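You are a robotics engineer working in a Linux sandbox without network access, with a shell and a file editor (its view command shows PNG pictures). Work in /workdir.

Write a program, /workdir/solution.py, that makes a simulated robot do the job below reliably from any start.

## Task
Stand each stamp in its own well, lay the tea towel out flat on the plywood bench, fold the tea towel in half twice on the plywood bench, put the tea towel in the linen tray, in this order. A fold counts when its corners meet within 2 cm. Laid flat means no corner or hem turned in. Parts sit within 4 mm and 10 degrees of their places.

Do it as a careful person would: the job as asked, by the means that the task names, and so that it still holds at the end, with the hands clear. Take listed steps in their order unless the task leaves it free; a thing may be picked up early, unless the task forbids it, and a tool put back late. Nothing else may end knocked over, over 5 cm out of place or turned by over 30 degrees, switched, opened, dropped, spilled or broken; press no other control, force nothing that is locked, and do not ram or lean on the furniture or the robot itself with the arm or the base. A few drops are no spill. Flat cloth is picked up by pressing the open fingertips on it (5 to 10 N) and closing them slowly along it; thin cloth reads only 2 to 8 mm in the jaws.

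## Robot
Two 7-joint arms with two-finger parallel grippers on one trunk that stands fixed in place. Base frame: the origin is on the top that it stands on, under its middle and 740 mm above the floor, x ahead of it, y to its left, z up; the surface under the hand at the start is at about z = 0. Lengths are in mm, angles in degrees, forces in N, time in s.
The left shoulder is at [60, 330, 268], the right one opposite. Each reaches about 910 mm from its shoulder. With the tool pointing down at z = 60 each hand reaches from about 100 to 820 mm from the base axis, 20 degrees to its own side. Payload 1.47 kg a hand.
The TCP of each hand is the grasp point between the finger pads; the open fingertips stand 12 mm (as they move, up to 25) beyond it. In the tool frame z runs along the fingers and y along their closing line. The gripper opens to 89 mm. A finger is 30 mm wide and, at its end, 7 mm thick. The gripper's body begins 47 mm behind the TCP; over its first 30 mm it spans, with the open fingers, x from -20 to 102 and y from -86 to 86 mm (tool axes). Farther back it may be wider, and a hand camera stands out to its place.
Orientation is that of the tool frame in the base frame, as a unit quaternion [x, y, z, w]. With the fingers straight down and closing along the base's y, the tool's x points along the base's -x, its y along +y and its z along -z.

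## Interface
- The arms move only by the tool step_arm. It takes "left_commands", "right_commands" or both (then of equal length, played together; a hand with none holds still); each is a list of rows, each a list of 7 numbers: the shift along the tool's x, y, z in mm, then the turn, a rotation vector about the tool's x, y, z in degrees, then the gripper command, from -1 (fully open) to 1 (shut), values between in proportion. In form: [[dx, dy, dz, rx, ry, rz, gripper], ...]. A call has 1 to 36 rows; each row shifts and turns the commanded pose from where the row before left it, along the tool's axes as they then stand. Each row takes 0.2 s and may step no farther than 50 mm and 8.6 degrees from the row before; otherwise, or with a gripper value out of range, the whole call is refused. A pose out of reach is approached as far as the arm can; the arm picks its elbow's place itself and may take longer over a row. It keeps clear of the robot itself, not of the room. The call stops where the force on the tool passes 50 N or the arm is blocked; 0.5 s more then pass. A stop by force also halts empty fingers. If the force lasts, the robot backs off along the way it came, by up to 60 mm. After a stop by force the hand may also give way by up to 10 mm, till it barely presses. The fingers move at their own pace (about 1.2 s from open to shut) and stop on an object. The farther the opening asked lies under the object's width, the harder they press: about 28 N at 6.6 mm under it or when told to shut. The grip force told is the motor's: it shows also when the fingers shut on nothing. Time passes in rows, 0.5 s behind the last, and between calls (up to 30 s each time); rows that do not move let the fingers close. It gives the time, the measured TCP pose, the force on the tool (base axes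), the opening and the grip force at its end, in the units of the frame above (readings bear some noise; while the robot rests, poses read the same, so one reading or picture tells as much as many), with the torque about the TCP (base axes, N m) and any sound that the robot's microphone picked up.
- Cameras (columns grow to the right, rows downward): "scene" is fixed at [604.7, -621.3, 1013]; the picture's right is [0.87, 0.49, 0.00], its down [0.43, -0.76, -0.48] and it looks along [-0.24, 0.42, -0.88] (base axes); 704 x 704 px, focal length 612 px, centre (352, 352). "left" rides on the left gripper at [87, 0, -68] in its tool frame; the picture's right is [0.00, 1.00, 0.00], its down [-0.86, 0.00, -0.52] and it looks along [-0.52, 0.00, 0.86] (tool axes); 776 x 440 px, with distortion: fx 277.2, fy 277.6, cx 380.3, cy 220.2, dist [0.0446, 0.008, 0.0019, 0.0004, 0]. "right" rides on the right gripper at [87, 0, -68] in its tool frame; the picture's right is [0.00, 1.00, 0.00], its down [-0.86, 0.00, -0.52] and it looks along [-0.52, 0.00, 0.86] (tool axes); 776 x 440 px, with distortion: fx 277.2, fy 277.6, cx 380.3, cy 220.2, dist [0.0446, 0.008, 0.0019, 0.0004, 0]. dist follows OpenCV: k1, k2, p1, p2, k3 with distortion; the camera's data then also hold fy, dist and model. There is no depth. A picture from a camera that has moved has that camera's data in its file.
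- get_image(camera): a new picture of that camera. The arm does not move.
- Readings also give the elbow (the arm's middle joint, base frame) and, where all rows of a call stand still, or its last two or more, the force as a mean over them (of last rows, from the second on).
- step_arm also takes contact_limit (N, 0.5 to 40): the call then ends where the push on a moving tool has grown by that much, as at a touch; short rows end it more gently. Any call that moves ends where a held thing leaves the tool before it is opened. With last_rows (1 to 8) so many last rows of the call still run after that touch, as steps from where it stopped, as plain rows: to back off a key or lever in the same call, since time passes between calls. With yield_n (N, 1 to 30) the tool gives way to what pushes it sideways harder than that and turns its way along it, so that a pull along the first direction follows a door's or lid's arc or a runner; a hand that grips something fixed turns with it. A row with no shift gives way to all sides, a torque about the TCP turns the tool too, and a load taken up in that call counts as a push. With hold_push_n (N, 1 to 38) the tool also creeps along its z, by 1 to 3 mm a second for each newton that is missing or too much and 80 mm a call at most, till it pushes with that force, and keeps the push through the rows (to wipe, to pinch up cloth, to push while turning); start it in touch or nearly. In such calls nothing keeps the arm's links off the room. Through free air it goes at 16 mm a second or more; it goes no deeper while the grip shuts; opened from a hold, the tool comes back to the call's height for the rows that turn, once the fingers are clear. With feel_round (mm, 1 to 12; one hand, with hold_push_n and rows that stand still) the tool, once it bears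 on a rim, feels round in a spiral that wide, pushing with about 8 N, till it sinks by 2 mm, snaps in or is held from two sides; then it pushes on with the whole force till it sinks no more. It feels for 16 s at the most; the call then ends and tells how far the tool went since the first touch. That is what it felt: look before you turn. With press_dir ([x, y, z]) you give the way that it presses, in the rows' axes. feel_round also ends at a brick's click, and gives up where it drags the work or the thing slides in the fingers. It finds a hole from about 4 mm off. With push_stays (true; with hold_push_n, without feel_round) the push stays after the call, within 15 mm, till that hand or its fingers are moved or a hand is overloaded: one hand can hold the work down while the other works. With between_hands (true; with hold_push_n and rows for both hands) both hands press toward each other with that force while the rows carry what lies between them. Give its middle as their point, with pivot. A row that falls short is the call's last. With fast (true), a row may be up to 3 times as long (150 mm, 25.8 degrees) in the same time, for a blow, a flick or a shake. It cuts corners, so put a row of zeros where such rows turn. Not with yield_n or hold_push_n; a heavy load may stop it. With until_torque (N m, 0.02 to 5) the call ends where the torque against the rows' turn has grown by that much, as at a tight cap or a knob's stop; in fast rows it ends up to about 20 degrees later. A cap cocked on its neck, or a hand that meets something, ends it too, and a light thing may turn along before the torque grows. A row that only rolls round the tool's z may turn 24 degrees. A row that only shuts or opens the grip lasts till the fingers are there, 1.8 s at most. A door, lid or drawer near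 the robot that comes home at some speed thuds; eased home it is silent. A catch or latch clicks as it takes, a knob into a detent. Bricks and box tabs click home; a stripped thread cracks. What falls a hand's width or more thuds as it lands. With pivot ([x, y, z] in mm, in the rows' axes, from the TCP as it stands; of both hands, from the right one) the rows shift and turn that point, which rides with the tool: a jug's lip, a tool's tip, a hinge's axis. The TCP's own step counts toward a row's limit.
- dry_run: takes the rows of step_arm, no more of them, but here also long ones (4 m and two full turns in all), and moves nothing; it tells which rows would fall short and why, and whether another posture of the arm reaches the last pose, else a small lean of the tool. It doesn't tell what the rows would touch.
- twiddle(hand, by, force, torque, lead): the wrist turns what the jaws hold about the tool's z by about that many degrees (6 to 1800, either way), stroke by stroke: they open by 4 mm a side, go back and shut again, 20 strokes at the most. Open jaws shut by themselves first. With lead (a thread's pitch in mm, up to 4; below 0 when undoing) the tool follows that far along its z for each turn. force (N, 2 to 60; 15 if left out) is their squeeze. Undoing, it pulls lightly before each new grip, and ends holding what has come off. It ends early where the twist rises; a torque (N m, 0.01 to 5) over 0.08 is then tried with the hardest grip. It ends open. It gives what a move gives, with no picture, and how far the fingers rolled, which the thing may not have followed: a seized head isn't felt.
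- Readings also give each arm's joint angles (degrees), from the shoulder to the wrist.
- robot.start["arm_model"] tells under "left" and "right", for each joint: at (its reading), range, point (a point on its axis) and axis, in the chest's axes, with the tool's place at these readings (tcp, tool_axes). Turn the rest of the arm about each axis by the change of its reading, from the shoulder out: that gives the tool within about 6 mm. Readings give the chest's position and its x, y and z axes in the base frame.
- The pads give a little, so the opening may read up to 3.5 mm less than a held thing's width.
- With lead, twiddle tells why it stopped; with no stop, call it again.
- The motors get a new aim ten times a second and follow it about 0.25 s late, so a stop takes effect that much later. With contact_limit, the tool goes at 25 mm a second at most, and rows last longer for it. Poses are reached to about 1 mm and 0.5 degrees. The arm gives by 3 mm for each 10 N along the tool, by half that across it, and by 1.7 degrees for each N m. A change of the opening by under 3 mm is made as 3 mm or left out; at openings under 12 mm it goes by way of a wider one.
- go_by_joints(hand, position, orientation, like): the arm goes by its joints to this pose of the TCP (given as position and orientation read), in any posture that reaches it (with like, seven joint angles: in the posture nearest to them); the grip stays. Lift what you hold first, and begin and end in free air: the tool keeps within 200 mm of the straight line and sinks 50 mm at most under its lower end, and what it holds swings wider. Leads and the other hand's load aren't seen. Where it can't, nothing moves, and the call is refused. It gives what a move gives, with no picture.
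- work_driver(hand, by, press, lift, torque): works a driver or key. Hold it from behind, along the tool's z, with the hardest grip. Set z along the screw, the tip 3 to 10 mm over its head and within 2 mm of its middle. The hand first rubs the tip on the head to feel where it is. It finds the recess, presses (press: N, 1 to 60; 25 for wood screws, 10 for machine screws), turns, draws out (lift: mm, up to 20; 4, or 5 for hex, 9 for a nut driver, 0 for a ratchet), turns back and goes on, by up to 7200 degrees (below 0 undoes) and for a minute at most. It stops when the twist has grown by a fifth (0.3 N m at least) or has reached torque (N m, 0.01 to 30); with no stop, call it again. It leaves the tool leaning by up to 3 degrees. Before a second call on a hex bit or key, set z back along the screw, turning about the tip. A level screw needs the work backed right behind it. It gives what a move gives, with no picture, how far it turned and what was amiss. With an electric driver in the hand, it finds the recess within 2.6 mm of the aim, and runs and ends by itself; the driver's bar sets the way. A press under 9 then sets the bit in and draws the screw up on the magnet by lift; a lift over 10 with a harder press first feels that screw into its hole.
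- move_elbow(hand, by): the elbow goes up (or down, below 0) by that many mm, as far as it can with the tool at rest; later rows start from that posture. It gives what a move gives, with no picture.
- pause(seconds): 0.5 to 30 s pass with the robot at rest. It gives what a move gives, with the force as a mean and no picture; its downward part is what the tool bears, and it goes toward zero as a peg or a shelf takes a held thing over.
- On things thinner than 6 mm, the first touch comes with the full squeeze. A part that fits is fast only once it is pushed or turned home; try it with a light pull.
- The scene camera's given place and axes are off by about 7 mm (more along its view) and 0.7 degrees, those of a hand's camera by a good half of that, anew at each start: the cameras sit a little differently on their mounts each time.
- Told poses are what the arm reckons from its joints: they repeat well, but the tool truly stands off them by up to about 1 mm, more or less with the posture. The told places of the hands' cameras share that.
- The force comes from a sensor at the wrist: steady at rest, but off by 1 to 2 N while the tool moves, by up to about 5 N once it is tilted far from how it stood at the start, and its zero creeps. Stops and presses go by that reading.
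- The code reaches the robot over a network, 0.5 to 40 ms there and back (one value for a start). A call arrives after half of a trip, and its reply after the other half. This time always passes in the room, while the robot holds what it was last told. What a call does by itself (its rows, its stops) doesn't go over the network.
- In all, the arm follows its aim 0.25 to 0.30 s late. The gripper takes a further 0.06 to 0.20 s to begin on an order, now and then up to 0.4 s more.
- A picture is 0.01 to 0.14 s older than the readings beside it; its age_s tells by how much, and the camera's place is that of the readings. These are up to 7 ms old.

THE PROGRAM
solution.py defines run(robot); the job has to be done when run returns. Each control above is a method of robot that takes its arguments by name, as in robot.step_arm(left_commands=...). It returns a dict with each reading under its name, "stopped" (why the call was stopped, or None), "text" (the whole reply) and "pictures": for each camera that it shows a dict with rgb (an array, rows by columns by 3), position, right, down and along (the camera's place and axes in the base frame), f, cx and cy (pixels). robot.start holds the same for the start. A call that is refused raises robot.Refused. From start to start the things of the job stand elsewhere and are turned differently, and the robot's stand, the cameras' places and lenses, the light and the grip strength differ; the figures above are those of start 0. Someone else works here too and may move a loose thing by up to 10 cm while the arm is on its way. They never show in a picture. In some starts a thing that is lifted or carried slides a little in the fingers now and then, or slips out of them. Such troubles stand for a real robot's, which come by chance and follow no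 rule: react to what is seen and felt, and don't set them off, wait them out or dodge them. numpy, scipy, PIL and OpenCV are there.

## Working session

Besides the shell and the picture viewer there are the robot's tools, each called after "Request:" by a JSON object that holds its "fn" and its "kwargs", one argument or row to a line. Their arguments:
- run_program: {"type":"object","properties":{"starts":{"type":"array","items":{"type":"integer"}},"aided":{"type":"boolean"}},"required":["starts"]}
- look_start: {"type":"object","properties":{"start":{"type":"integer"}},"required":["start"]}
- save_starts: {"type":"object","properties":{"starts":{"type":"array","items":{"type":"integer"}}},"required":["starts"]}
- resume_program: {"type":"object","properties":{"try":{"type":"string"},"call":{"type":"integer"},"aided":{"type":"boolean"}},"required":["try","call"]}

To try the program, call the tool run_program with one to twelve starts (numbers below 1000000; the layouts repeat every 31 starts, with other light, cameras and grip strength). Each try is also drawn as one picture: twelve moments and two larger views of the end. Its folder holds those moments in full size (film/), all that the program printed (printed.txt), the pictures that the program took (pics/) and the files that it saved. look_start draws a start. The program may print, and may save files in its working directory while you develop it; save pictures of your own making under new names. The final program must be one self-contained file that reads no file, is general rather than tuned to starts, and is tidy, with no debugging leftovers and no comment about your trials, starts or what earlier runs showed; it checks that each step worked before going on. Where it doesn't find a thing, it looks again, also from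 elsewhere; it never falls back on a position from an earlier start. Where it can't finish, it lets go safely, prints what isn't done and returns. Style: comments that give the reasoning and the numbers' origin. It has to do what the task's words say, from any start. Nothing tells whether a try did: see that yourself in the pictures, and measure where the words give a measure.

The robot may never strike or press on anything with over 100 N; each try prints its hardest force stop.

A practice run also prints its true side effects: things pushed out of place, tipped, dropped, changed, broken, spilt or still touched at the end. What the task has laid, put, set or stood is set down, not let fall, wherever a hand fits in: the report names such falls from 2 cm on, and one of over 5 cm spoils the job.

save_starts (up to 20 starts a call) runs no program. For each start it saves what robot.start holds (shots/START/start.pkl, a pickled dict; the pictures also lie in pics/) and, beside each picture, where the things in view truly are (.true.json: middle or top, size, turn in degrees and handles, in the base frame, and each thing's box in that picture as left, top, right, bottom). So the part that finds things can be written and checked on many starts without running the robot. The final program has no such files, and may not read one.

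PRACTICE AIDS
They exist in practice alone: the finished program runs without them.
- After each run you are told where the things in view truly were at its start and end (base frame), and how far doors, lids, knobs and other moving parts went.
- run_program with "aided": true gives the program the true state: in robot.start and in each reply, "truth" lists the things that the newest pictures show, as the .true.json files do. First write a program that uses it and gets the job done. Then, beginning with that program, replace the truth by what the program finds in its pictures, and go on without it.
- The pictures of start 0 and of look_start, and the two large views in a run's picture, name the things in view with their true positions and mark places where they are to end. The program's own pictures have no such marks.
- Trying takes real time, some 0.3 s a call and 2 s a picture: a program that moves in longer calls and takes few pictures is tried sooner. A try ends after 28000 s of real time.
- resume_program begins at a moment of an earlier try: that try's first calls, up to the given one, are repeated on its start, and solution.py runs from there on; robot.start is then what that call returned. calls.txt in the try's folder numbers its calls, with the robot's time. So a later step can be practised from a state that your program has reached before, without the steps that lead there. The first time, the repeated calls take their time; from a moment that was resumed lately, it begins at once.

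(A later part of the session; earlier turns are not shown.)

Request:
{"fn": "run_program", "kwargs": {
  "starts": [6,12,18,3,7,10,22,27,4,8,11,29],
  "aided": true
}}

```text
start 6: the program ran to its end; ended at 1275 s after 633 calls; force stops 0; side effects: none; picture: runs/031_start6/film.png
truly, at the start (base frame, mm): round stamp middle [436.0, 328.0, 35.0], turned 8.0 degrees; square stamp middle [508.0, 74.0, 12.0], turned 13.0 degrees; triangle stamp middle [494.0, 277.0, 35.0], turned 169.0 degrees; hexagon stamp middle [449.0, 109.0, 29.0], turned 165.0 degrees; oblong stamp middle [378.0, 320.0, 35.0], turned 169.0 degrees; oval stamp middle [443.0, 171.0, 35.0], turned -57.0 degrees; diamond stamp middle [425.0, 234.0, 35.0], turned 69.0 degrees; pentagon stamp middle [382.0, 426.0, 11.0], turned -1.0 degrees; tea towel middle [262.0, -96.0, 11.0], its own corners [[412.0, -77.0, 1.0], [362.0, 6.0, 26.0], [111.0, -61.0, 1.0], [152.0, -169.0, 1.0]], 41% lying open; plywood bench top [136.0, -90.0, 0.0], turned 90.0 degrees; stamp board middle [356.0, 255.0, 5.0], turned 90.0 degrees; stamp holder middle [286.0, 255.0, 18.0], turned 90.0 degrees; linen tray middle [335.0, -369.0, 13.0], turned 84.0 degrees
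truly, at the end (base frame, mm): round stamp middle [260.0, 173.0, 43.0], turned -5.0 degrees; square stamp middle [260.0, 227.0, 43.0], turned 180.0 degrees; triangle stamp middle [268.0, 277.0, 43.0], turned -150.0 degrees; hexagon stamp middle [261.0, 337.0, 43.0], turned -149.0 degrees; oblong stamp middle [316.0, 173.0, 43.0], turned 90.0 degrees; oval stamp middle [316.0, 227.0, 43.0], turned -90.0 degrees; diamond stamp middle [318.0, 282.0, 43.0], turned 89.0 degrees; pentagon stamp middle [317.0, 337.0, 43.0], turned 17.0 degrees; tea towel middle [407.0, -18.0, 13.0], its own corners [[340.0, 121.0, 3.0], [466.0, -52.0, 5.0], [525.0, 16.0, 1.0], [383.0, 56.0, 1.0]], 29% lying open; plywood bench top [136.0, -90.0, 0.0], turned 90.0 degrees; linen tray top [335.0, -363.0, 4.0], turned 84.0 degrees; stamp board middle [356.0, 255.0, 5.0], turned 90.0 degrees; stamp holder middle [288.0, 255.0, 18.0], turned 90.0 degrees; linen tray middle [335.0, -363.0, 13.0], turned 84.0 degrees
seated 8 362.6
flat? inf 9 False 0.41 [-144,-194,-446,-404] 403.1
flat? inf 30 False 0.77 [-288,-54,-40,-360] 454.4
EXP hang slant 37.1
flat? 62.8 35 True 0.99 [25,-414,-416,-6] 527.6
flat? 29.9 35 False 0.99 [-18,-458,-456,-48] 554.1
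flat? inf 19 False 0.75 [-258,-48,-58,-278] 600.3
EXP hang slant 29.7
flat? 29.9 35 True 0.99 [21,-418,-414,6] 675.1
flat? 7.2 35 False 1.0 [-18,-456,-444,-30] 707.4
EXP slant 24.1 true 28.9 [439,416,306,303] 707.4
flat? 5.9 35 False 0.99 [-26,-460,-448,-22] 735.5
EXP slant 7.2 true 7.0 [435,426,309,304] 735.5
flat? 5.3 35 False 0.97 [-28,-458,-442,-18] 762.2
EXP slant 1.3 true -0.1 [430,425,309,301] 762.2
EXP hang slant 6.6
EXP lay 13 over -12 [-18,-5] (5, '[-12,5]') 821.6
EXP F1 left [0,0,4] right [12,1,5]
EXP F1seen [335,218] upper-outline [[-1,1],[-1,2]] lengths [206,214] [216,220]
EXP lay 34 over 2 False (0, 0) 917.4
EXP F2 D [2,2,-3] A [63,-10,7] B [-99,-167,3] MAX 225
TROUBLE 2 the tea towel doesn't lie folded 952.0
flat? inf None False 0.29 [-266,-120,-204,-202] 971.9
flat? inf None False 0.33 [-300,-214,-232,-232] 1003.7
flat? inf 4 False 0.36 [-372,-298,-258,-260] 1032.5
flat? inf 4 False 0.28 [-372,-282,-256,-256] 1056.4
flat? inf 4 False 0.28 [-350,-166,-190,-214] 1081.0
flat? inf 5 False 0.31 [-410,-222,-212,-252] 1116.1
flat? inf 5 False 0.23 [-330,-226,-212,-260] 1140.8
flat? inf 5 False 0.24 [-350,-192,-214,-264] 1164.9
flat? inf 5 False 0.26 [-290,-116,-118,-218] 1189.5
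flat? inf None False 0.26 [-272,-146,-120,-218] 1211.5
flat? inf None True 0.29 [-216,-90,-32,-174] 1237.2
TROUBLE 0 the tea towel couldn't be laid flat 1237.2
Not done: the tea towel couldn't be laid flat

start 12: the program ran to its end; ended at 984 s after 489 calls; force stops 0; side effects: none; picture: runs/031_start12/film.png
truly, at the start (base frame, mm): round stamp middle [490.0, 428.0, 13.0], turned -170.0 degrees; square stamp middle [398.0, 198.0, 35.0], turned -141.0 degrees; triangle stamp middle [476.0, 285.0, 35.0], turned 90.0 degrees; hexagon stamp middle [477.0, 229.0, 35.0], turned -76.0 degrees; oblong stamp middle [387.0, 251.0, 35.0], turned -159.0 degrees; oval stamp middle [393.0, 95.0, 26.0], turned -14.0 degrees; diamond stamp middle [496.0, 95.0, 26.0], turned 109.0 degrees; pentagon stamp middle [394.0, 349.0, 35.0], turned 158.0 degrees; tea towel middle [293.0, -140.0, 10.0], its own corners [[445.0, -161.0, 1.0], [415.0, -71.0, 19.0], [154.0, -77.0, 1.0], [167.0, -190.0, 1.0]], 41% lying open; plywood bench top [136.0, -90.0, 0.0], turned 90.0 degrees; linen tray top [301.0, -426.0, 4.0], turned 117.0 degrees; stamp holder middle [286.0, 255.0, 18.0], turned 90.0 degrees; stamp board middle [356.0, 255.0, 5.0], turned 90.0 degrees
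truly, at the end (base frame, mm): round stamp middle [261.0, 173.0, 43.0], turned 100.0 degrees; square stamp middle [261.0, 228.0, 43.0], turned 179.0 degrees; triangle stamp middle [260.0, 281.0, 43.0], turned 89.0 degrees; hexagon stamp middle [263.0, 336.0, 43.0], turned -91.0 degrees; oblong stamp middle [317.0, 173.0, 43.0], turned -90.0 degrees; oval stamp middle [317.0, 227.0, 43.0], turned -91.0 degrees; diamond stamp middle [318.0, 281.0, 43.0], turned 89.0 degrees; pentagon stamp middle [318.0, 334.0, 43.0], turned 161.0 degrees; tea towel middle [413.0, -21.0, 9.0], its own corners [[306.0, 80.0, 1.0], [383.0, -225.0, 1.0], [593.0, -110.0, -38.0], [520.0, 80.0, 1.0]], 60% lying open; plywood bench top [136.0, -90.0, 0.0], turned 90.0 degrees; linen tray top [301.0, -426.0, 4.0], turned 117.0 degrees; stamp board middle [356.0, 255.0, 5.0], turned 90.0 degrees; stamp holder middle [289.0, 255.0, 18.0], turned 89.0 degrees; linen tray middle [301.0, -426.0, 13.0], turned 117.0 degrees
seated 8 313.1
flat? inf 9 False 0.41 [-112,-142,-402,-390] 330.9
flat? inf 30 False 0.76 [-296,-52,-44,-284] 376.0
EXP hang slant 20.3
flat? 62.8 35 True 1.0 [22,-414,-424,14] 449.8
flat? 5.5 35 False 1.0 [-20,-458,-464,-28] 479.2
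EXP slant 17.3 true 18.7 [439,436,308,306] 479.2
flat? 4.9 35 False 1.0 [-26,-462,-462,-24] 505.8
EXP slant 4.3 true 4.4 [435,438,311,308] 505.8
EXP hang slant 13.1
EXP lay 23 over -2 [-11,8] (5, '[-2,4]') 566.1
EXP F1 left [-3,2,2] right [10,-1,0]
EXP F1seen [327,218] upper-outline [[-1,4],[-4,-1]] lengths [208,215] [218,222]
EXP lay 34 over 2 False (0, 0) 662.7
EXP F2 D [1,4,-2] A [35,-8,5] B [-116,-159,-2] MAX 213
TROUBLE 2 the tea towel doesn't lie folded 692.7
flat? inf None False 0.27 [-260,-106,-226,-226] 713.0
flat? inf None False 0.23 [-224,-88,-172,-204] 740.9
flat? inf None False 0.3 [-256,-60,-160,-182] 768.8
flat? inf 4 True 0.24 [-202,5,-166,-120] 793.8
flat? inf 4 False 0.36 [-320,18,-178,-152] 818.6
flat? inf None True 0.33 [-292,6,-56,-102] 849.4
flat? inf 7 True 0.38 [-260,-34,-26,-50] 881.3
flat? inf 7 False 0.47 [-330,-146,-84,-142] 906.9
flat? inf 6 False 0.56 [-296,-164,-20,-94] 928.4
flat? inf 6 False 0.52 [-290,-164,4,-92] 960.2
flat? inf 8 True 0.6 [-250,-174,53,-36] 980.1
TROUBLE 0 the tea towel couldn't be laid flat 980.1
Not done: the tea towel couldn't be laid flat

start 18: the program ran to its end; ended at 1251 s after 623 calls; force stops 0; side effects: none; picture: runs/031_start18/film.png
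truly, at the start (base frame, mm): round stamp middle [497.0, 478.0, 35.0], turned -24.0 degrees; square stamp middle [417.0, 257.0, 35.0], turned -81.0 degrees; triangle stamp middle [476.0, 385.0, 35.0], turned 90.0 degrees; hexagon stamp middle [497.0, 199.0, 26.0], turned 132.0 degrees; oblong stamp middle [406.0, 374.0, 35.0], turned 170.0 degrees; oval stamp middle [397.0, 210.0, 26.0], turned 91.0 degrees; diamond stamp middle [476.0, 287.0, 35.0], turned -119.0 degrees; pentagon stamp middle [409.0, 447.0, 35.0], turned 90.0 degrees; tea towel middle [305.0, -7.0, 13.0], its own corners [[455.0, -4.0, 1.0], [418.0, 79.0, 29.0], [155.0, 42.0, 1.0], [188.0, -67.0, 1.0]], 40% lying open; plywood bench top [136.0, 10.0, 0.0], turned 90.0 degrees; linen tray top [315.0, -377.0, 4.0], turned 101.0 degrees; stamp holder middle [286.0, 355.0, 18.0], turned 90.0 degrees; stamp board middle [356.0, 355.0, 5.0], turned 90.0 degrees
truly, at the end (base frame, mm): round stamp middle [262.0, 274.0, 43.0], turned -40.0 degrees; square stamp middle [263.0, 328.0, 43.0], turned -90.0 degrees; triangle stamp middle [262.0, 383.0, 43.0], turned 90.0 degrees; hexagon stamp middle [263.0, 437.0, 43.0], turned 149.0 degrees; oblong stamp middle [318.0, 274.0, 43.0], turned 87.0 degrees; oval stamp middle [320.0, 328.0, 43.0], turned 89.0 degrees; diamond stamp middle [319.0, 382.0, 43.0], turned -91.0 degrees; pentagon stamp middle [319.0, 437.0, 43.0], turned 89.0 degrees; tea towel middle [259.0, -40.0, 15.0], its own corners [[193.0, -77.0, 1.0], [127.0, -9.0, 12.0], [363.0, -88.0, 1.0], [287.0, -134.0, 1.0]], 27% lying open; plywood bench top [136.0, 10.0, 0.0], turned 90.0 degrees; linen tray top [315.0, -377.0, 4.0], turned 101.0 degrees; stamp board middle [356.0, 355.0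, 5.0], turned 90.0 degrees; stamp holder middle [291.0, 355.0, 18.0], turned 90.0 degrees; linen tray middle [315.0, -377.0, 13.0], turned 101.0 degrees
TROUBLE diamond stopped in row 7 (left hand): the held thing left the tool; the commanded pose is now the measured one [ 326.4  377.5  140.1 -162.6    0.3    0.2    0. ]
seated 8 320.0
flat? inf 8 False 0.4 [-102,-138,-402,-368] 338.6
flat? inf 27 False 0.75 [-310,-54,-48,-268] 385.2
EXP hang slant 22.3
flat? 64.8 35 True 1.0 [24,-414,-416,20] 461.0
flat? 4.4 35 False 1.0 [-18,-456,-460,-24] 490.0
EXP slant 22.0 true 24.6 [437,437,307,306] 490.0
flat? 4.5 35 False 0.99 [-26,-458,-454,-16] 517.9
EXP slant 4.7 true 3.4 [433,438,311,308] 517.9
EXP hang slant 7.1
EXP lay 13 over -11 [-18,-4] (5, '[-12,1]') 578.6
EXP F1 left [-1,1,2] right [7,-2,1]
EXP F1seen [334,219] upper-outline [[0,4],[-1,-1]] lengths [212,214] [217,220]
TROUBLE 1 the fingers didn't get hold of the tea towel 667.2
EXP F1seen [329,223] upper-outline [[2,-2],[-1,-1]] lengths [224,215] [217,220]
EXP lay 34 over 27 [26,28] (2, '[27,25]') 755.1
EXP lay 9 over 8 [2,15] (3, '[6,25]') 763.0
EXP lay 3 over 4 [-4,13] (2, '[4,26]') 770.5
EXP F2 D [5,3,-2] A [41,4,2] B [31,-11,16] MAX 41
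EXP F2seen [222,168] [22, 7, 42, 34, 36, 36]
TROUBLE 2 the left arm fell short 914.3
TROUBLE 2 the tea towel doesn't lie folded 945.2
flat? inf 4 False 0.25 [-282,-270,-246,-238] 961.1
flat? inf None False 0.25 [-316,-338,-222,-274] 987.6
flat? inf 4 False 0.27 [-234,-252,-84,-176] 1020.2
flat? inf 4 False 0.23 [-226,-260,-90,-186] 1055.3
flat? inf None False 0.18 [-232,-270,-106,-192] 1087.4
flat? inf None False 0.19 [-150,-166,-38,-118] 1119.2
flat? inf None False 0.22 [-250,-266,-72,-218] 1142.7
flat? inf None False 0.25 [-250,-254,-68,-208] 1168.8
flat? inf 5 False 0.24 [-202,-240,-38,-148] 1198.0
flat? inf 8 False 0.26 [-322,-356,-158,-240] 1225.3
flat? inf 8 False 0.27 [-364,-430,-194,-270] 1247.1
TROUBLE 0 the tea towel couldn't be laid flat 1247.1
Not done: the tea towel couldn't be laid flat

start 3: the program ran to its end; ended at 1059 s after 518 calls; force stops 0; side effects: none; picture: runs/031_start3/film.png
truly, at the start (base frame, mm): round stamp middle [543.0, 395.0, 13.0], turned 119.0 degrees; square stamp middle [479.0, 121.0, 35.0], turned -128.0 degrees; triangle stamp middle [526.0, 235.0, 35.0], turned 90.0 degrees; hexagon stamp middle [531.0, 115.0, 35.0], turned 90.0 degrees; oblong stamp middle [461.0, 240.0, 35.0], turned 90.0 degrees; oval stamp middle [461.0, 60.0, 30.0], turned 8.0 degrees; diamond stamp middle [531.0, 175.0, 35.0], turned 90.0 degrees; pentagon stamp middle [429.0, 297.0, 35.0], turned 86.0 degrees; tea towel middle [365.0, -165.0, 12.0], its own corners [[515.0, -147.0, 1.0], [467.0, -68.0, 33.0], [210.0, -130.0, 1.0], [255.0, -237.0, 1.0]], 40% lying open; plywood bench top [186.0, -140.0, 0.0], turned 90.0 degrees; linen tray top [370.0, -462.0, 4.0], turned 81.0 degrees; stamp holder middle [336.0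, 205.0, 18.0], turned 90.0 degrees; stamp board middle [406.0, 205.0, 5.0], turned 90.0 degrees; linen tray middle [370.0, -462.0, 13.0], turned 81.0 degrees
truly, at the end (base frame, mm): round stamp middle [309.0, 124.0, 43.0], turned -119.0 degrees; square stamp middle [310.0, 178.0, 43.0], turned -90.0 degrees; triangle stamp middle [309.0, 232.0, 43.0], turned 90.0 degrees; hexagon stamp middle [310.0, 285.0, 43.0], turned 90.0 degrees; oblong stamp middle [366.0, 124.0, 43.0], turned 90.0 degrees; oval stamp middle [366.0, 177.0, 43.0], turned 90.0 degrees; diamond stamp middle [366.0, 231.0, 43.0], turned 89.0 degrees; pentagon stamp middle [365.0, 286.0, 43.0], turned 90.0 degrees; tea towel middle [208.0, -157.0, 14.0], its own corners [[328.0, -142.0, 4.0], [217.0, -215.0, 4.0], [152.0, -192.0, 1.0], [141.0, -164.0, 1.0]], 24% lying open; plywood bench top [186.0, -140.0, 0.0], turned 90.0 degrees; linen tray top [370.0, -462.0, 4.0], turned 81.0 degrees; stamp holder middle [337.0, 205.0, 18.0], turned 90.0 degrees; stamp board middle [406.0, 205.0, 5.0], turned 90.0 degrees; linen tray middle [370.0, -462.0, 13.0], turned 81.0 degrees
TROUBLE hexagon no handle in the jaws [ 532.8  114.7   65.  -189.9   -1.8    0.     0. ]
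seated 8 340.5
flat? inf 8 False 0.4 [-91,-139,-396,-351] 357.8
flat? inf 30 False 0.76 [-286,-49,-47,-344] 408.3
EXP hang slant 35.3
flat? 32.2 35 True 1.0 [21,-417,-415,9] 483.2
flat? 7.0 35 False 1.0 [-21,-458,-455,-28] 515.7
EXP slant 26.5 true 26.4 [438,428,305,302] 515.7
flat? 6.5 35 False 0.98 [-27,-458,-446,-21] 543.7
EXP slant 4.7 true 5.6 [431,425,308,304] 543.7
EXP hang slant 24.2
EXP lay 23 over -6 [-13,1] (5, '[-7,6]') 604.9
EXP F1 left [-17,-8,3] right [1,-5,3]
EXP F1seen [330,219] upper-outline [[-4,2],[-13,-10]] lengths [226,206] [216,218]
EXP lay 34 over 29 [26,33] (3, '[29,13]') 704.5
EXP lay 7 over 3 [-1,7] (3, '[2,13]') 712.2
EXP F2 D [14,19,-2] A [26,27,6] B [-49,14,5] MAX 76
TROUBLE 2 the tea towel doesn't lie folded 767.6
flat? inf 5 False 0.28 [-52,-51,-52,-70] 786.3
flat? inf 4 False 0.21 [-71,-53,-49,-67] 810.1
flat? inf None False 0.21 [-185,-193,-180,-200] 833.8
flat? inf None False 0.22 [-255,-271,-245,-269] 858.5
flat? inf 4 False 0.23 [-277,-354,-303,-328] 883.4
flat? inf 5 False 0.26 [-236,-304,-297,-322] 905.8
TROUBLE 0 the fingers didn't get hold of the tea towel 916.7
flat? inf 5 False 0.28 [-239,-319,-303,-328] 939.0
flat? inf None False 0.18 [-238,-318,-305,-330] 967.1
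flat? inf 6 False 0.23 [-112,-211,-242,-267] 989.8
flat? inf None False 0.24 [-250,-373,-425,-430] 1018.1
flat? inf 5 False 0.24 [-278,-389,-454,-465] 1054.9
TROUBLE 0 the tea towel couldn't be laid flat 1054.9
Not done: the tea towel couldn't be laid flat

start 7: the program ran to its end; ended at 1017 s after 520 calls; force stops 0; side effects: none; picture: runs/031_start7/film.png
truly, at the start (base frame, mm): round stamp middle [562.0, 399.0, 13.0], turned 62.0 degrees; square stamp middle [515.0, 110.0, 35.0], turned -85.0 degrees; triangle stamp middle [576.0, 235.0, 35.0], turned 90.0 degrees; hexagon stamp middle [581.0, 115.0, 35.0], turned 90.0 degrees; oblong stamp middle [525.0, 234.0, 35.0], turned -130.0 degrees; oval stamp middle [511.0, 57.0, 26.0], turned 104.0 degrees; diamond stamp middle [581.0, 175.0, 35.0], turned 90.0 degrees; pentagon stamp middle [509.0, 297.0, 35.0], turned 90.0 degrees; tea towel middle [373.0, -159.0, 12.0], its own corners [[527.0, -160.0, 1.0], [484.0, -75.0, 29.0], [223.0, -107.0, 1.0], [256.0, -214.0, 1.0]], 41% lying open; plywood bench top [236.0, -140.0, 0.0], turned 90.0 degrees; linen tray top [483.0, -491.0, 4.0], turned 95.0 degrees; stamp holder middle [386.0, 205.0, 18.0], turned 90.0 degrees; stamp board middle [456.0, 205.0, 5.0], turned 90.0 degrees; linen tray middle [483.0, -491.0, 13.0], turned 95.0 degrees
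truly, at the end (base frame, mm): round stamp middle [358.0, 123.0, 43.0], turned -97.0 degrees; square stamp middle [359.0, 178.0, 43.0], turned -90.0 degrees; triangle stamp middle [358.0, 232.0, 43.0], turned 90.0 degrees; hexagon stamp middle [359.0, 286.0, 43.0], turned 90.0 degrees; oblong stamp middle [415.0, 124.0, 43.0], turned -90.0 degrees; oval stamp middle [415.0, 177.0, 43.0], turned 90.0 degrees; diamond stamp middle [415.0, 231.0, 43.0], turned 90.0 degrees; pentagon stamp middle [414.0, 285.0, 43.0], turned 89.0 degrees; tea towel middle [383.0, -108.0, 10.0], its own corners [[360.0, 2.0, 2.0], [442.0, -211.0, 11.0], [491.0, -39.0, 1.0], [464.0, -21.0, 2.0]], 34% lying open; plywood bench top [236.0, -140.0, 0.0], turned 90.0 degrees; linen tray top [483.0, -491.0, 4.0], turned 95.0 degrees; stamp holder middle [387.0, 205.0, 18.0], turned 90.0 degrees; stamp board middle [456.0, 205.0, 5.0], turned 90.0 degrees; linen tray middle [483.0, -491.0, 13.0], turned 95.0 degrees
seated 8 297.9
flat? inf 6 False 0.41 [-130,-173,-434,-401] 315.5
flat? inf 6 False 0.34 [-145,-175,-439,-422] 344.5
flat? inf 11 False 0.43 [-173,-175,-442,-436] 369.3
flat? inf 28 False 0.77 [-296,-48,-49,-308] 417.7
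EXP hang slant 27.7
flat? 33.4 35 True 1.0 [24,-410,-427,10] 492.9
flat? 7.7 35 False 1.0 [-13,-452,-468,-32] 521.2
EXP slant 21.7 true 20.9 [439,436,309,306] 521.2
flat? 6.9 35 False 0.98 [-20,-453,-462,-27] 546.2
EXP slant 4.0 true 3.3 [433,435,312,306] 546.2
EXP hang slant 9.4
EXP lay 13 over -11 [-19,-1] (5, '[-11,5]') 607.1
EXP F1 left [-3,5,9] right [16,4,4]
EXP F1seen [337,221] upper-outline [[3,2],[1,2]] lengths [209,215] [218,220]
EXP lay 34 over 2 False (0, 0) 708.1
EXP F2 D [-6,3,-8] A [72,-8,-6] B [-111,-176,-7] MAX 248
TROUBLE 2 the tea towel doesn't lie folded 734.1
flat? inf None False 0.29 [-280,-107,-202,-208] 754.0
flat? inf 5 True 0.35 [-300,13,-224,-233] 784.3
flat? inf 5 True 0.36 [-307,-1,-237,-247] 813.6
flat? inf 4 True 0.31 [-214,39,-134,-145] 841.2
TROUBLE 0 the fingers didn't get hold of the tea towel 859.3
flat? inf 4 True 0.33 [-214,42,-138,-148] 881.2
TROUBLE 0 the fingers didn't get hold of the tea towel 899.0
flat? inf 4 True 0.34 [-214,46,-140,-150] 920.9
TROUBLE 0 the fingers didn't get hold of the tea towel 935.2
flat? inf 4 True 0.35 [-206,41,-142,-152] 957.1
flat? inf None False 0.35 [-314,-99,-151,-167] 986.7
flat? inf None False 0.34 [-297,-215,-166,-193] 1013.4
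TROUBLE 0 the tea towel couldn't be laid flat 1013.4
Not done: the tea towel couldn't be laid flat

start 10: the program ran to its end; ended at 1118 s after 581 calls; force stops 0; side effects: none; picture: runs/031_start10/film.png
truly, at the start (base frame, mm): round stamp middle [527.0, 314.0, 35.0], turned 138.0 degrees; square stamp middle [540.0, 56.0, 26.0], turned 11.0 degrees; triangle stamp middle [526.0, 235.0, 35.0], turned 90.0 degrees; hexagon stamp middle [441.0, 51.0, 26.0], turned 48.0 degrees; oblong stamp middle [460.0, 200.0, 35.0], turned -29.0 degrees; oval stamp middle [433.0, 107.0, 35.0], turned -50.0 degrees; diamond stamp middle [531.0, 175.0, 35.0], turned 90.0 degrees; pentagon stamp middle [438.0, 262.0, 35.0], turned 168.0 degrees; tea towel middle [387.0, -199.0, 10.0], its own corners [[537.0, -178.0, 1.0], [486.0, -112.0, 32.0], [235.0, -157.0, 1.0], [274.0, -263.0, 1.0]], 43% lying open; plywood bench top [186.0, -140.0, 0.0], turned 90.0 degrees; linen tray top [375.0, -453.0, 4.0], turned 113.0 degrees; stamp holder middle [336.0, 205.0, 18.0], turned 90.0 degrees; stamp board middle [406.0, 205.0, 5.0], turned 90.0 degrees
truly, at the end (base frame, mm): round stamp middle [310.0, 124.0, 43.0], turned 112.0 degrees; square stamp middle [311.0, 178.0, 43.0], turned 0.0 degrees; triangle stamp middle [310.0, 231.0, 43.0], turned 90.0 degrees; hexagon stamp middle [311.0, 285.0, 43.0], turned 89.0 degrees; oblong stamp middle [366.0, 123.0, 43.0], turned -90.0 degrees; oval stamp middle [367.0, 177.0, 43.0], turned -89.0 degrees; diamond stamp middle [367.0, 231.0, 43.0], turned 90.0 degrees; pentagon stamp middle [367.0, 284.0, 43.0], turned 162.0 degrees; tea towel middle [373.0, -417.0, 10.0], its own corners [[463.0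, -326.0, 18.0], [445.0, -328.0, 16.0], [454.0, -323.0, 5.0], [448.0, -322.0, 5.0]], 26% lying open; plywood bench top [186.0, -140.0, 0.0], turned 90.0 degrees; linen tray top [373.0, -442.0, 4.0], turned 111.0 degrees; stamp holder middle [338.0, 205.0, 18.0], turned 90.0 degrees; stamp board middle [406.0, 205.0, 5.0], turned 90.0 degrees; linen tray middle [373.0, -442.0, 13.0], turned 111.0 degrees
seated 8 258.3
TROUBLE 0 the linen tray wasn't found 304.8
TROUBLE 0 the linen tray wasn't found 312.2
flat? inf 6 False 0.43 [-69,-120,-371,-332] 328.2
flat? inf 16 False 0.61 [-68,-115,-384,-332] 353.5
flat? inf 30 False 0.78 [-286,-36,-51,-364] 400.6
EXP hang slant 22.1
flat? inf 30 True 0.92 [20,-367,-353,16] 474.9
flat? inf 30 False 0.93 [-23,-412,-396,-24] 503.8
EXP hang slant 19.3
flat? 69.8 35 True 1.0 [-426,14,24,-412] 576.4
flat? 5.4 35 False 1.0 [-469,-31,-27,-465] 609.1
EXP slant 21.0 true 18.7 [438,438,309,307] 609.1
flat? 5.0 35 False 0.99 [-462,-25,-31,-464] 634.0
EXP slant 6.0 true 0.9 [437,433,309,310] 634.0
EXP hang slant 9.6
EXP lay 23 over -3 [1,-6] (5, '[-3,-3]') 694.0
EXP F1 left [11,-5,-2] right [-9,-2,1]
EXP F1seen [332,222] upper-outline [[5,-9],[0,1]] lengths [199,204] [220,218]
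TROUBLE 1 the fingers didn't get hold of the tea towel 781.1
EXP F1seen [331,222] upper-outline [[7,-12],[0,0]] lengths [207,207] [220,218]
EXP lay 34 over 21 [24,18] (3, '[21,2]') 870.1
EXP lay 15 over 0 [-5,4] (3, '[0,-3]') 877.5
EXP F2 D [3,-12,0] A [-1,-11,11] B [-11,8,19] MAX 30
EXP F2seen [230,162] [20, 11, 29, 15, 22, 11]
TROUBLE 2 the linen tray wasn't found 973.8
EXP F2seen [230,162] [20, 11, 29, 15, 22, 11]
TROUBLE 2 the linen tray wasn't found 996.8
EXP F2seen [230,162] [20, 11, 29, 15, 22, 11]
TROUBLE 2 the linen tray wasn't found 1018.6
EXP F2seen [230,162] [20, 11, 29, 15, 22, 11]
EXP T D [-5,3,0] A [-10,-2,11] B [7,-6,13] MAX 20
EXP in tray 6 [-32.3 -35.8 -12.6   6.6]
TROUBLE 3 the tea towel doesn't lie well in the tray 1112.1
Not done: the tea towel doesn't lie well in the tray

start 22: the program ran to its end; ended at 1156 s after 599 calls; force stops 0; side effects: none; picture: runs/031_start22/film.png
truly, at the start (base frame, mm): round stamp middle [581.0, 445.0, 35.0], turned 90.0 degrees; square stamp middle [516.0, 307.0, 35.0], turned -120.0 degrees; triangle stamp middle [576.0, 385.0, 35.0], turned 90.0 degrees; hexagon stamp middle [581.0, 265.0, 35.0], turned 90.0 degrees; oblong stamp middle [484.0, 420.0, 35.0], turned 46.0 degrees; oval stamp middle [545.0, 204.0, 11.0], turned -47.0 degrees; diamond stamp middle [589.0, 200.0, 26.0], turned -133.0 degrees; pentagon stamp middle [508.0, 543.0, 11.0], turned 2.0 degrees; tea towel middle [377.0, -24.0, 10.0], its own corners [[529.0, -21.0, 1.0], [486.0, 59.0, 30.0], [228.0, 20.0, 1.0], [261.0, -89.0, 1.0]], 42% lying open; linen tray top [410.0, -373.0, 4.0], turned 80.0 degrees; stamp holder middle [386.0, 355.0, 18.0], turned 90.0 degrees; stamp board middle [456.0, 355.0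, 5.0], turned 90.0 degrees
truly, at the end (base frame, mm): round stamp middle [361.0, 275.0, 43.0], turned 68.0 degrees; square stamp middle [361.0, 329.0, 43.0], turned -90.0 degrees; triangle stamp middle [359.0, 382.0, 43.0], turned 90.0 degrees; hexagon stamp middle [361.0, 437.0, 43.0], turned 91.0 degrees; oblong stamp middle [417.0, 275.0, 43.0], turned 91.0 degrees; oval stamp middle [417.0, 329.0, 43.0], turned -90.0 degrees; diamond stamp middle [417.0, 382.0, 43.0], turned -90.0 degrees; pentagon stamp middle [418.0, 437.0, 43.0], turned -53.0 degrees; tea towel middle [286.0, 121.0, 8.0], its own corners [[416.0, 226.0, 24.0], [111.0, 216.0, 1.0], [245.0, 76.0, 1.0], [413.0, 46.0, 1.0]], 50% lying open; plywood bench top [236.0, 10.0, 0.0], turned 90.0 degrees; linen tray top [410.0, -373.0, 4.0], turned 80.0 degrees; stamp holder middle [389.0, 356.0, 18.0], turned 90.0 degrees; stamp board middle [456.0, 355.0, 5.0], turned 90.0 degrees; linen tray middle [410.0, -373.0, 13.0], turned 80.0 degrees
TROUBLE triangle no handle in the jaws [ 582.2  385.4   65.  -170.    -0.    -0.     0. ]
seated 8 392.6
flat? inf 10 False 0.42 [-128,-171,-429,-396] 408.9
flat? inf 19 False 0.76 [-288,-51,-48,-263] 463.5
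EXP hang slant 26.3
flat? inf 30 True 0.92 [23,-338,-373,16] 538.0
flat? inf 30 False 0.93 [-22,-382,-405,-24] 568.2
EXP hang slant 27.3
flat? 74.5 35 True 0.99 [-420,18,32,-407] 642.2
flat? 4.5 35 False 1.0 [-480,-41,-25,-466] 668.5
EXP slant 21.3 true 20.8 [439,441,311,308] 668.5
flat? 4.0 35 False 0.99 [-472,-35,-32,-466] 694.0
EXP slant 2.4 true 0.8 [437,434,308,313] 694.0
EXP hang slant 7.9
EXP lay 13 over -13 [-22,-4] (5, '[-13,2]') 755.8
EXP F1 left [-6,5,1] right [7,1,0]
EXP F1seen [328,221] upper-outline [[-2,3],[-2,-8]] lengths [209,210] [217,218]
EXP lay 34 over 2 False (0, 0) 850.7
EXP F2 D [-4,6,-1] A [31,-13,0] B [-149,-188,-1] MAX 251
TROUBLE 2 the tea towel doesn't lie folded 875.7
flat? inf 4 False 0.3 [-257,-261,-292,-113] 890.5
flat? inf None False 0.28 [-286,-287,-332,-177] 916.6
flat? inf None False 0.29 [-228,-234,-325,-188] 943.9
flat? inf None False 0.31 [-164,-168,-261,-84] 964.9
flat? inf None False 0.33 [-135,-153,-329,-170] 987.6
flat? inf None True 0.32 [-9,-31,-231,-98] 1013.4
flat? inf 4 False 0.41 [-23,-166,-362,-113] 1038.3
flat? inf 6 False 0.38 [-232,-338,-362,-168] 1059.8
flat? inf 4 False 0.33 [-247,-336,-364,-160] 1084.7
flat? inf 5 False 0.43 [-246,-434,-368,-195] 1115.3
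flat? inf 8 False 0.5 [-241,-546,-412,-244] 1152.6
TROUBLE 0 the tea towel couldn't be laid flat 1152.6
Not done: the tea towel couldn't be laid flat

start 27: the program ran to its end; ended at 1023 s after 512 calls; force stops 0; side effects: none; picture: runs/031_start27/film.png
truly, at the start (base frame, mm): round stamp middle [581.0, 445.0, 35.0], turned 90.0 degrees; square stamp middle [577.0, 169.0, 12.0], turned -127.0 degrees; triangle stamp middle [592.0, 385.0, 35.0], turned 65.0 degrees; hexagon stamp middle [510.0, 201.0, 26.0], turned -179.0 degrees; oblong stamp middle [511.0, 390.0, 35.0], turned 90.0 degrees; oval stamp middle [484.0, 256.0, 35.0], turned -58.0 degrees; diamond stamp middle [594.0, 334.0, 35.0], turned -98.0 degrees; pentagon stamp middle [590.0, 497.0, 26.0], turned 59.0 degrees; tea towel middle [408.0, -16.0, 12.0], its own corners [[551.0, 20.0, 1.0], [501.0, 96.0, 37.0], [252.0, 16.0, 1.0], [299.0, -91.0, 1.0]], 40% lying open; plywood bench top [236.0, 10.0, 0.0], turned 90.0 degrees; linen tray top [445.0, -329.0, 4.0], turned 66.0 degrees; stamp holder middle [386.0, 355.0, 18.0], turned 90.0 degrees; stamp board middle [456.0, 355.0, 5.0], turned 90.0 degrees; linen tray middle [445.0, -329.0, 13.0], turned 66.0 degrees
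truly, at the end (base frame, mm): round stamp middle [359.0, 274.0, 43.0], turned 89.0 degrees; square stamp middle [360.0, 328.0, 43.0], turned -90.0 degrees; triangle stamp middle [359.0, 382.0, 43.0], turned 90.0 degrees; hexagon stamp middle [359.0, 436.0, 43.0], turned -151.0 degrees; oblong stamp middle [416.0, 273.0, 43.0], turned 90.0 degrees; oval stamp middle [416.0, 327.0, 43.0], turned -89.0 degrees; diamond stamp middle [416.0, 381.0, 43.0], turned -90.0 degrees; pentagon stamp middle [414.0, 436.0, 43.0], turned 89.0 degrees; tea towel middle [549.0, 92.0, 11.0], its own corners [[601.0, 104.0, 1.0], [679.0, 73.0, -5.0], [464.0, 220.0, 1.0], [456.0, 203.0, 2.0]], 30% lying open; plywood bench top [236.0, 10.0, 0.0], turned 90.0 degrees; linen tray top [445.0, -329.0, 4.0], turned 66.0 degrees; stamp holder middle [387.0, 355.0, 18.0], turned 90.0 degrees; stamp board middle [456.0, 355.0, 5.0], turned 90.0 degrees; linen tray middle [445.0, -329.0, 13.0], turned 66.0 degrees
seated 8 321.7
flat? inf 6 False 0.4 [-103,-153,-402,-355] 338.4
flat? inf 14 False 0.58 [-94,-91,-337,-354] 360.6
flat? inf 21 False 0.78 [-283,-48,-49,-267] 415.3
EXP hang slant 24.0
flat? 30.7 35 True 1.0 [23,-416,-419,15] 491.5
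flat? 5.8 35 False 1.0 [-18,-456,-458,-21] 519.3
EXP slant 22.6 true 23.5 [439,437,308,304] 519.3
flat? 4.6 35 False 0.99 [-25,-460,-449,-14] 543.9
EXP slant 4.4 true 5.1 [436,435,310,309] 543.9
EXP hang slant 11.4
EXP lay 23 over -7 [0,-13] (5, '[-7,0]') 604.0
EXP lay 28 over -3 [4,-10] (5, '[-4,1]') 612.6
EXP F1 left [8,-1,0] right [-7,-1,1]
EXP F1seen [329,220] upper-outline [[0,-6],[0,1]] lengths [214,221] [218,218]
EXP lay 34 over 32 [29,35] (3, '[33,-10]') 711.5
EXP lay 4 over 10 [13,8] (2, '[10,-9]') 719.1
EXP lay -4 over -6 [-3,-8] (2, '[-6,-9]') 726.6
EXP lay 4 over 3 [5,1] (2, '[3,-10]') 734.0
EXP F2 D [-2,-8,-1] A [1,-8,8] B [-4,-1,20] MAX 22
TROUBLE 2 the tea towel doesn't lie folded 761.4
flat? inf None False 0.25 [-316,-313,-312,-316] 776.8
flat? inf None False 0.25 [-198,-196,-196,-200] 800.7
flat? inf 8 False 0.35 [-198,-193,-244,-253] 831.5
flat? inf 8 False 0.3 [-179,-176,-219,-234] 861.2
flat? inf 8 False 0.29 [-181,-177,-241,-245] 886.9
flat? inf 5 False 0.25 [-180,-176,-254,-256] 911.1
flat? inf None False 0.27 [-195,-191,-237,-241] 941.8
flat? inf None True 0.27 [-75,-14,-156,-159] 968.9
flat? inf 6 False 0.34 [-114,-46,-284,-295] 994.2
flat? inf 5 True 0.3 [-53,26,-190,-198] 1019.0
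TROUBLE 0 the tea towel couldn't be laid flat 1019.0
Not done: the tea towel couldn't be laid flat

start 4: the program ran to its end; ended at 1257 s after 634 calls; force stops 0; side effects: none; picture: runs/031_start4/film.png
truly, at the start (base frame, mm): round stamp middle [511.0, 290.0, 35.0], turned -172.0 degrees; square stamp middle [475.0, 225.0, 35.0], turned -134.0 degrees; triangle stamp middle [611.0, 285.0, 35.0], turned 0.0 degrees; hexagon stamp middle [581.0, 165.0, 35.0], turned 90.0 degrees; oblong stamp middle [576.0, 424.0, 9.0], turned 109.0 degrees; oval stamp middle [491.0, 145.0, 35.0], turned 1.0 degrees; diamond stamp middle [581.0, 225.0, 35.0], turned 90.0 degrees; pentagon stamp middle [504.0, 429.0, 11.0], turned -5.0 degrees; tea towel middle [433.0, -143.0, 12.0], its own corners [[590.0, -165.0, 1.0], [557.0, -67.0, 30.0], [296.0, -74.0, 1.0], [307.0, -183.0, 1.0]], 41% lying open; plywood bench top [236.0, -90.0, 0.0], turned 90.0 degrees; linen tray top [439.0, -366.0, 4.0], turned 86.0 degrees; stamp holder middle [386.0, 255.0, 18.0], turned 90.0 degrees; stamp board middle [456.0, 255.0, 5.0], turned 90.0 degrees; linen tray middle [439.0, -366.0, 13.0], turned 86.0 degrees
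truly, at the end (base frame, mm): round stamp middle [361.0, 173.0, 43.0], turned 171.0 degrees; square stamp middle [360.0, 228.0, 43.0], turned 179.0 degrees; triangle stamp middle [367.0, 286.0, 43.0], turned -30.0 degrees; hexagon stamp middle [361.0, 335.0, 43.0], turned 89.0 degrees; oblong stamp middle [417.0, 172.0, 43.0], turned -90.0 degrees; oval stamp middle [418.0, 227.0, 43.0], turned 89.0 degrees; diamond stamp middle [418.0, 281.0, 43.0], turned 89.0 degrees; pentagon stamp middle [418.0, 336.0, 43.0], turned 18.0 degrees; tea towel middle [484.0, -384.0, 19.0], its own corners [[581.0, -326.0, 25.0], [574.0, -338.0, 11.0], [504.0, -355.0, 5.0], [499.0, -344.0, 5.0]], 23% lying open; plywood bench top [236.0, -90.0, 0.0], turned 90.0 degrees; linen tray top [446.0, -370.0, 4.0], turned 86.0 degrees; stamp holder middle [389.0, 254.0, 18.0], turned 90.0 degrees; stamp board middle [456.0, 255.0, 5.0], turned 90.0 degrees; linen tray middle [446.0, -370.0, 13.0], turned 86.0 degrees
TROUBLE triangle the triangle stamp is no longer where it was [ 612.4  279.8  118.2 -180.1    0.     0.1   48. ]
TROUBLE oblong stopped in row 5 (left hand): the held thing left the tool; the commanded pose is now the measured one [556.9 257.7 100.5 -89.7 -16.7  -0.1   0. ]
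seated 8 398.9
flat? inf 6 False 0.41 [-66,-98,-360,-348] 436.3
flat? inf None False 0.37 [-88,-222,-398,-370] 467.2
flat? inf 7 False 0.49 [-88,-252,-496,-384] 490.8
flat? inf 4 False 0.38 [-106,-248,-510,-324] 522.2
flat? inf None False 0.36 [-152,-214,-470,-336] 546.3
flat? inf 8 False 0.43 [-154,-254,-468,-338] 575.4
flat? inf None False 0.38 [-176,-172,-344,-292] 596.9
flat? inf 11 False 0.47 [-226,-146,-368,-314] 625.8
flat? inf 9 False 0.48 [-274,-142,-368,-324] 651.7
flat? inf 30 False 0.89 [-44,-374,-402,-26] 698.6
EXP hang slant 29.1
flat? 74.5 35 True 0.97 [-416,21,32,-404] 771.9
flat? 8.4 35 False 1.0 [-476,-38,-28,-464] 799.6
EXP slant 26.5 true 14.9 [438,437,309,304] 799.6
flat? 7.1 35 False 0.98 [-468,-32,-34,-464] 824.0
EXP slant 4.4 true -2.6 [435,431,310,306] 824.0
EXP hang slant 4.0
EXP lay 13 over -6 [3,-14] (5, '[-6,6]') 883.2
EXP lay 7 over -8 [-2,-15] (5, '[-9,5]') 893.0
EXP F1 left [8,-6,10] right [-6,-3,1]
EXP F1seen [332,219] upper-outline [[1,-5],[0,1]] lengths [198,212] [219,217]
TROUBLE 1 the fingers didn't get hold of the tea towel 980.1
EXP F1seen [330,221] upper-outline [[4,-9],[1,1]] lengths [209,208] [219,217]
EXP lay 34 over 24 [17,30] (3, '[24,-8]') 1071.6
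EXP lay 12 over 11 [6,17] (3, '[12,-9]') 1079.2
EXP lay 3 over -19 [-33,-5] (3, '[-19,-10]') 1086.8
EXP lay 24 over 10 [7,13] (3, '[10,-8]') 1094.3
EXP F2 D [3,-10,-5] A [-3,-15,13] B [-9,1,20] MAX 29
EXP F2seen [225,166] [19, 10, 29, 21, 23, 19]
EXP T D [-6,11,0] A [69,22,6] B [75,34,20] MAX 86
EXP in tray 6 [-28.5  21.3  21.1 -32.5]
TROUBLE 3 the tea towel doesn't lie well in the tray 1251.5
Not done: the tea towel doesn't lie well in the tray

start 8: the program ran to its end; ended at 472 s after 299 calls; force stops 0; side effects: none; picture: runs/031_start8/film.png
truly, at the start (base frame, mm): round stamp middle [611.0, 365.0, 35.0], turned -166.0 degrees; square stamp middle [464.0, 81.0, 12.0], turned -112.0 degrees; triangle stamp middle [576.0, 285.0, 35.0], turned 90.0 degrees; hexagon stamp middle [576.0, 64.0, 13.0], turned 7.0 degrees; oblong stamp middle [483.0, 310.0, 35.0], turned -138.0 degrees; oval stamp middle [471.0, 227.0, 35.0], turned -178.0 degrees; diamond stamp middle [581.0, 225.0, 35.0], turned 90.0 degrees; pentagon stamp middle [511.0, 379.0, 35.0], turned 45.0 degrees; tea towel middle [384.0, -147.0, 12.0], its own corners [[541.0, -156.0, 1.0], [500.0, -64.0, 38.0], [234.0, -76.0, 1.0], [263.0, -193.0, 1.0]], 40% lying open; plywood bench top [236.0, -90.0, 0.0], turned 90.0 degrees; linen tray top [418.0, -377.0, 4.0], turned 67.0 degrees; stamp holder middle [386.0, 255.0, 18.0], turned 90.0 degrees; stamp board middle [456.0, 255.0, 5.0], turned 90.0 degrees
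truly, at the end (base frame, mm): round stamp middle [360.0, 175.0, 43.0], turned 177.0 degrees; square stamp middle [360.0, 229.0, 43.0], turned -90.0 degrees; triangle stamp middle [359.0, 283.0, 43.0], turned 90.0 degrees; hexagon stamp middle [361.0, 336.0, 43.0], turned -151.0 degrees; oblong stamp middle [416.0, 174.0, 43.0], turned -90.0 degrees; oval stamp middle [416.0, 228.0, 43.0], turned -90.0 degrees; diamond stamp middle [417.0, 282.0, 43.0], turned 89.0 degrees; pentagon stamp middle [417.0, 337.0, 43.0], turned 18.0 degrees; tea towel middle [384.0, -147.0, 12.0], its own corners [[541.0, -156.0, 1.0], [500.0, -64.0, 38.0], [234.0, -76.0, 1.0], [263.0, -193.0, 1.0]], 40% lying open; plywood bench top [236.0, -90.0, 0.0], turned 90.0 degrees; linen tray top [418.0, -377.0, 4.0], turned 67.0 degrees; stamp holder middle [388.0, 255.0, 18.0], turned 90.0 degrees; stamp board middle [456.0, 255.0, 5.0], turned 90.0 degrees; linen tray middle [418.0, -377.0, 13.0], turned 67.0 degrees
TROUBLE triangle stopped in row 6 (left hand): the held thing left the tool; the commanded pose is now the measured one [ 415.8  284.9  139.6 -189.9    0.1   -0.4    0. ]
TROUBLE square stopped in row 7 (left hand): the held thing left the tool; the commanded pose is now the measured one [ 397.8  235.5  139.8 -191.8    0.3   -0.     0. ]
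seated 8 409.1
TROUBLE 0 the linen tray wasn't found 423.0
TROUBLE 0 the linen tray wasn't found 429.9
TROUBLE 0 the linen tray wasn't found 437.3
TROUBLE 0 the linen tray wasn't found 444.4
TROUBLE 0 the linen tray wasn't found 451.5
TROUBLE 0 the linen tray wasn't found 458.5
TROUBLE 0 the linen tray wasn't found 465.8
Not done: the linen tray wasn't found

start 11: the program ran to its end; ended at 964 s after 497 calls; force stops 0; side effects: none; picture: runs/031_start11/film.png
truly, at the start (base frame, mm): round stamp middle [581.0, 345.0, 35.0], turned 90.0 degrees; square stamp middle [533.0, 181.0, 35.0], turned 90.0 degrees; triangle stamp middle [576.0, 285.0, 35.0], turned 90.0 degrees; hexagon stamp middle [523.0, 62.0, 13.0], turned -25.0 degrees; oblong stamp middle [511.0, 290.0, 35.0], turned 90.0 degrees; oval stamp middle [588.0, 155.0, 35.0], turned 30.0 degrees; diamond stamp middle [581.0, 225.0, 35.0], turned 90.0 degrees; pentagon stamp middle [513.0, 442.0, 11.0], turned -25.0 degrees; tea towel middle [377.0, -127.0, 12.0], its own corners [[526.0, -124.0, 1.0], [493.0, -38.0, 27.0], [228.0, -66.0, 1.0], [258.0, -176.0, 1.0]], 41% lying open; plywood bench top [236.0, -90.0, 0.0], turned 90.0 degrees; linen tray top [411.0, -422.0, 4.0], turned 102.0 degrees; stamp holder middle [386.0, 255.0, 18.0], turned 90.0 degrees; stamp board middle [456.0, 255.0, 5.0], turned 90.0 degrees
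truly, at the end (base frame, mm): round stamp middle [360.0, 175.0, 43.0], turned 63.0 degrees; square stamp middle [360.0, 229.0, 43.0], turned 90.0 degrees; triangle stamp middle [359.0, 282.0, 43.0], turned 90.0 degrees; hexagon stamp middle [360.0, 337.0, 43.0], turned -150.0 degrees; oblong stamp middle [416.0, 174.0, 43.0], turned 90.0 degrees; oval stamp middle [416.0, 228.0, 43.0], turned 90.0 degrees; diamond stamp middle [415.0, 282.0, 43.0], turned 89.0 degrees; pentagon stamp middle [416.0, 338.0, 43.0], turned 18.0 degrees; tea towel middle [433.0, -434.0, 13.0], its own corners [[512.0, -323.0, 12.0], [488.0, -326.0, 12.0], [499.0, -347.0, 5.0], [494.0, -347.0, 8.0]], 27% lying open; plywood bench top [236.0, -90.0, 0.0], turned 90.0 degrees; linen tray top [411.0, -422.0, 4.0], turned 102.0 degrees; stamp holder middle [388.0, 255.0, 18.0], turned 90.0 degrees; stamp board middle [456.0, 255.0, 5.0], turned 90.0 degrees; linen tray middle [411.0, -422.0, 13.0], turned 102.0 degrees
seated 8 357.2
flat? inf 6 False 0.41 [-126,-160,-424,-394] 374.1
flat? inf 14 False 0.6 [-126,-156,-418,-400] 397.9
flat? inf 30 False 0.78 [-312,-54,-32,-288] 445.1
EXP hang slant 23.8
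flat? 63.6 35 True 1.0 [23,-414,-418,16] 518.3
flat? 7.9 35 False 1.0 [-18,-456,-458,-24] 550.4
EXP slant 23.7 true 23.1 [437,435,306,301] 550.4
flat? 7.0 35 False 0.99 [-26,-458,-450,-16] 576.6
EXP slant 1.6 true 2.5 [433,434,309,306] 576.6
EXP hang slant 8.1
EXP lay 13 over -1 [-10,9] (5, '[-2,-1]') 636.4
EXP lay 2 over -7 [-14,1] (5, '[-8,-1]') 645.0
EXP F1 left [-4,2,2] right [4,12,25]
EXP F1seen [335,219] upper-outline [[-9,4],[-3,-4]] lengths [205,213] [219,219]
TROUBLE 1 the fingers didn't get hold of the tea towel 729.9
EXP F1seen [334,224] upper-outline [[8,0],[0,-2]] lengths [228,212] [219,219]
EXP lay 34 over 2 False (0, 0) 819.1
EXP F2 D [-2,4,-1] A [13,19,10] B [6,-1,18] MAX 25
EXP F2seen [232,168] [20, 4, 25, 22, 23, 20]
EXP T D [5,-1,-3] A [23,20,4] B [-2,22,4] MAX 30
EXP in tray 6 [-14.8 -23.1 -22.5 -27. ]
Done.

start 29: the program ran to its end; ended at 412 s after 267 calls; force stops 0; side effects: none; picture: runs/031_start29/film.png
truly, at the start (base frame, mm): round stamp middle [514.0, 424.0, 35.0], turned 83.0 degrees; square stamp middle [422.0, 125.0, 12.0], turned 57.0 degrees; triangle stamp middle [563.0, 379.0, 35.0], turned 178.0 degrees; hexagon stamp middle [463.0, 280.0, 35.0], turned -88.0 degrees; oblong stamp middle [443.0, 471.0, 9.0], turned -90.0 degrees; oval stamp middle [478.0, 220.0, 35.0], turned -56.0 degrees; diamond stamp middle [531.0, 275.0, 35.0], turned 90.0 degrees; pentagon stamp middle [459.0, 397.0, 35.0], turned 90.0 degrees; tea towel middle [334.0, -62.0, 10.0], its own corners [[473.0, -28.0, 4.0], [424.0, 41.0, 29.0], [173.0, -28.0, 1.0], [227.0, -133.0, 1.0]], 42% lying open; plywood bench top [186.0, -40.0, 0.0], turned 90.0 degrees; linen tray top [408.0, -337.0, 4.0], turned 113.0 degrees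; stamp board middle [406.0, 305.0, 5.0], turned 90.0 degrees; stamp holder middle [336.0, 305.0, 18.0], turned 90.0 degrees; linen tray middle [408.0, -337.0, 13.0], turned 113.0 degrees
truly, at the end (base frame, mm): round stamp middle [310.0, 224.0, 43.0], turned 54.0 degrees; square stamp middle [311.0, 279.0, 43.0], turned 90.0 degrees; triangle stamp middle [317.0, 328.0, 43.0], turned -150.0 degrees; hexagon stamp middle [311.0, 387.0, 43.0], turned -90.0 degrees; oblong stamp middle [366.0, 224.0, 43.0], turned 89.0 degrees; oval stamp middle [366.0, 279.0, 43.0], turned -90.0 degrees; diamond stamp middle [367.0, 333.0, 43.0], turned 90.0 degrees; pentagon stamp middle [365.0, 387.0, 43.0], turned 90.0 degrees; tea towel middle [334.0, -62.0, 10.0], its own corners [[473.0, -28.0, 4.0], [424.0, 41.0, 29.0], [173.0, -28.0, 1.0], [227.0, -133.0, 1.0]], 42% lying open; plywood bench top [186.0, -40.0, 0.0], turned 90.0 degrees; linen tray top [408.0, -337.0, 4.0], turned 113.0 degrees; stamp holder middle [338.0, 306.0, 18.0], turned 90.0 degrees; stamp board middle [406.0, 305.0, 5.0], turned 90.0 degrees; linen tray middle [408.0, -337.0, 13.0], turned 113.0 degrees
seated 8 346.9
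TROUBLE 0 the linen tray wasn't found 362.3
TROUBLE 0 the linen tray wasn't found 370.1
TROUBLE 0 the linen tray wasn't found 378.5
TROUBLE 0 the linen tray wasn't found 385.3
TROUBLE 0 the linen tray wasn't found 392.1
TROUBLE 0 the linen tray wasn't found 399.1
TROUBLE 0 the linen tray wasn't found 405.9
Not done: the linen tray wasn't found
```

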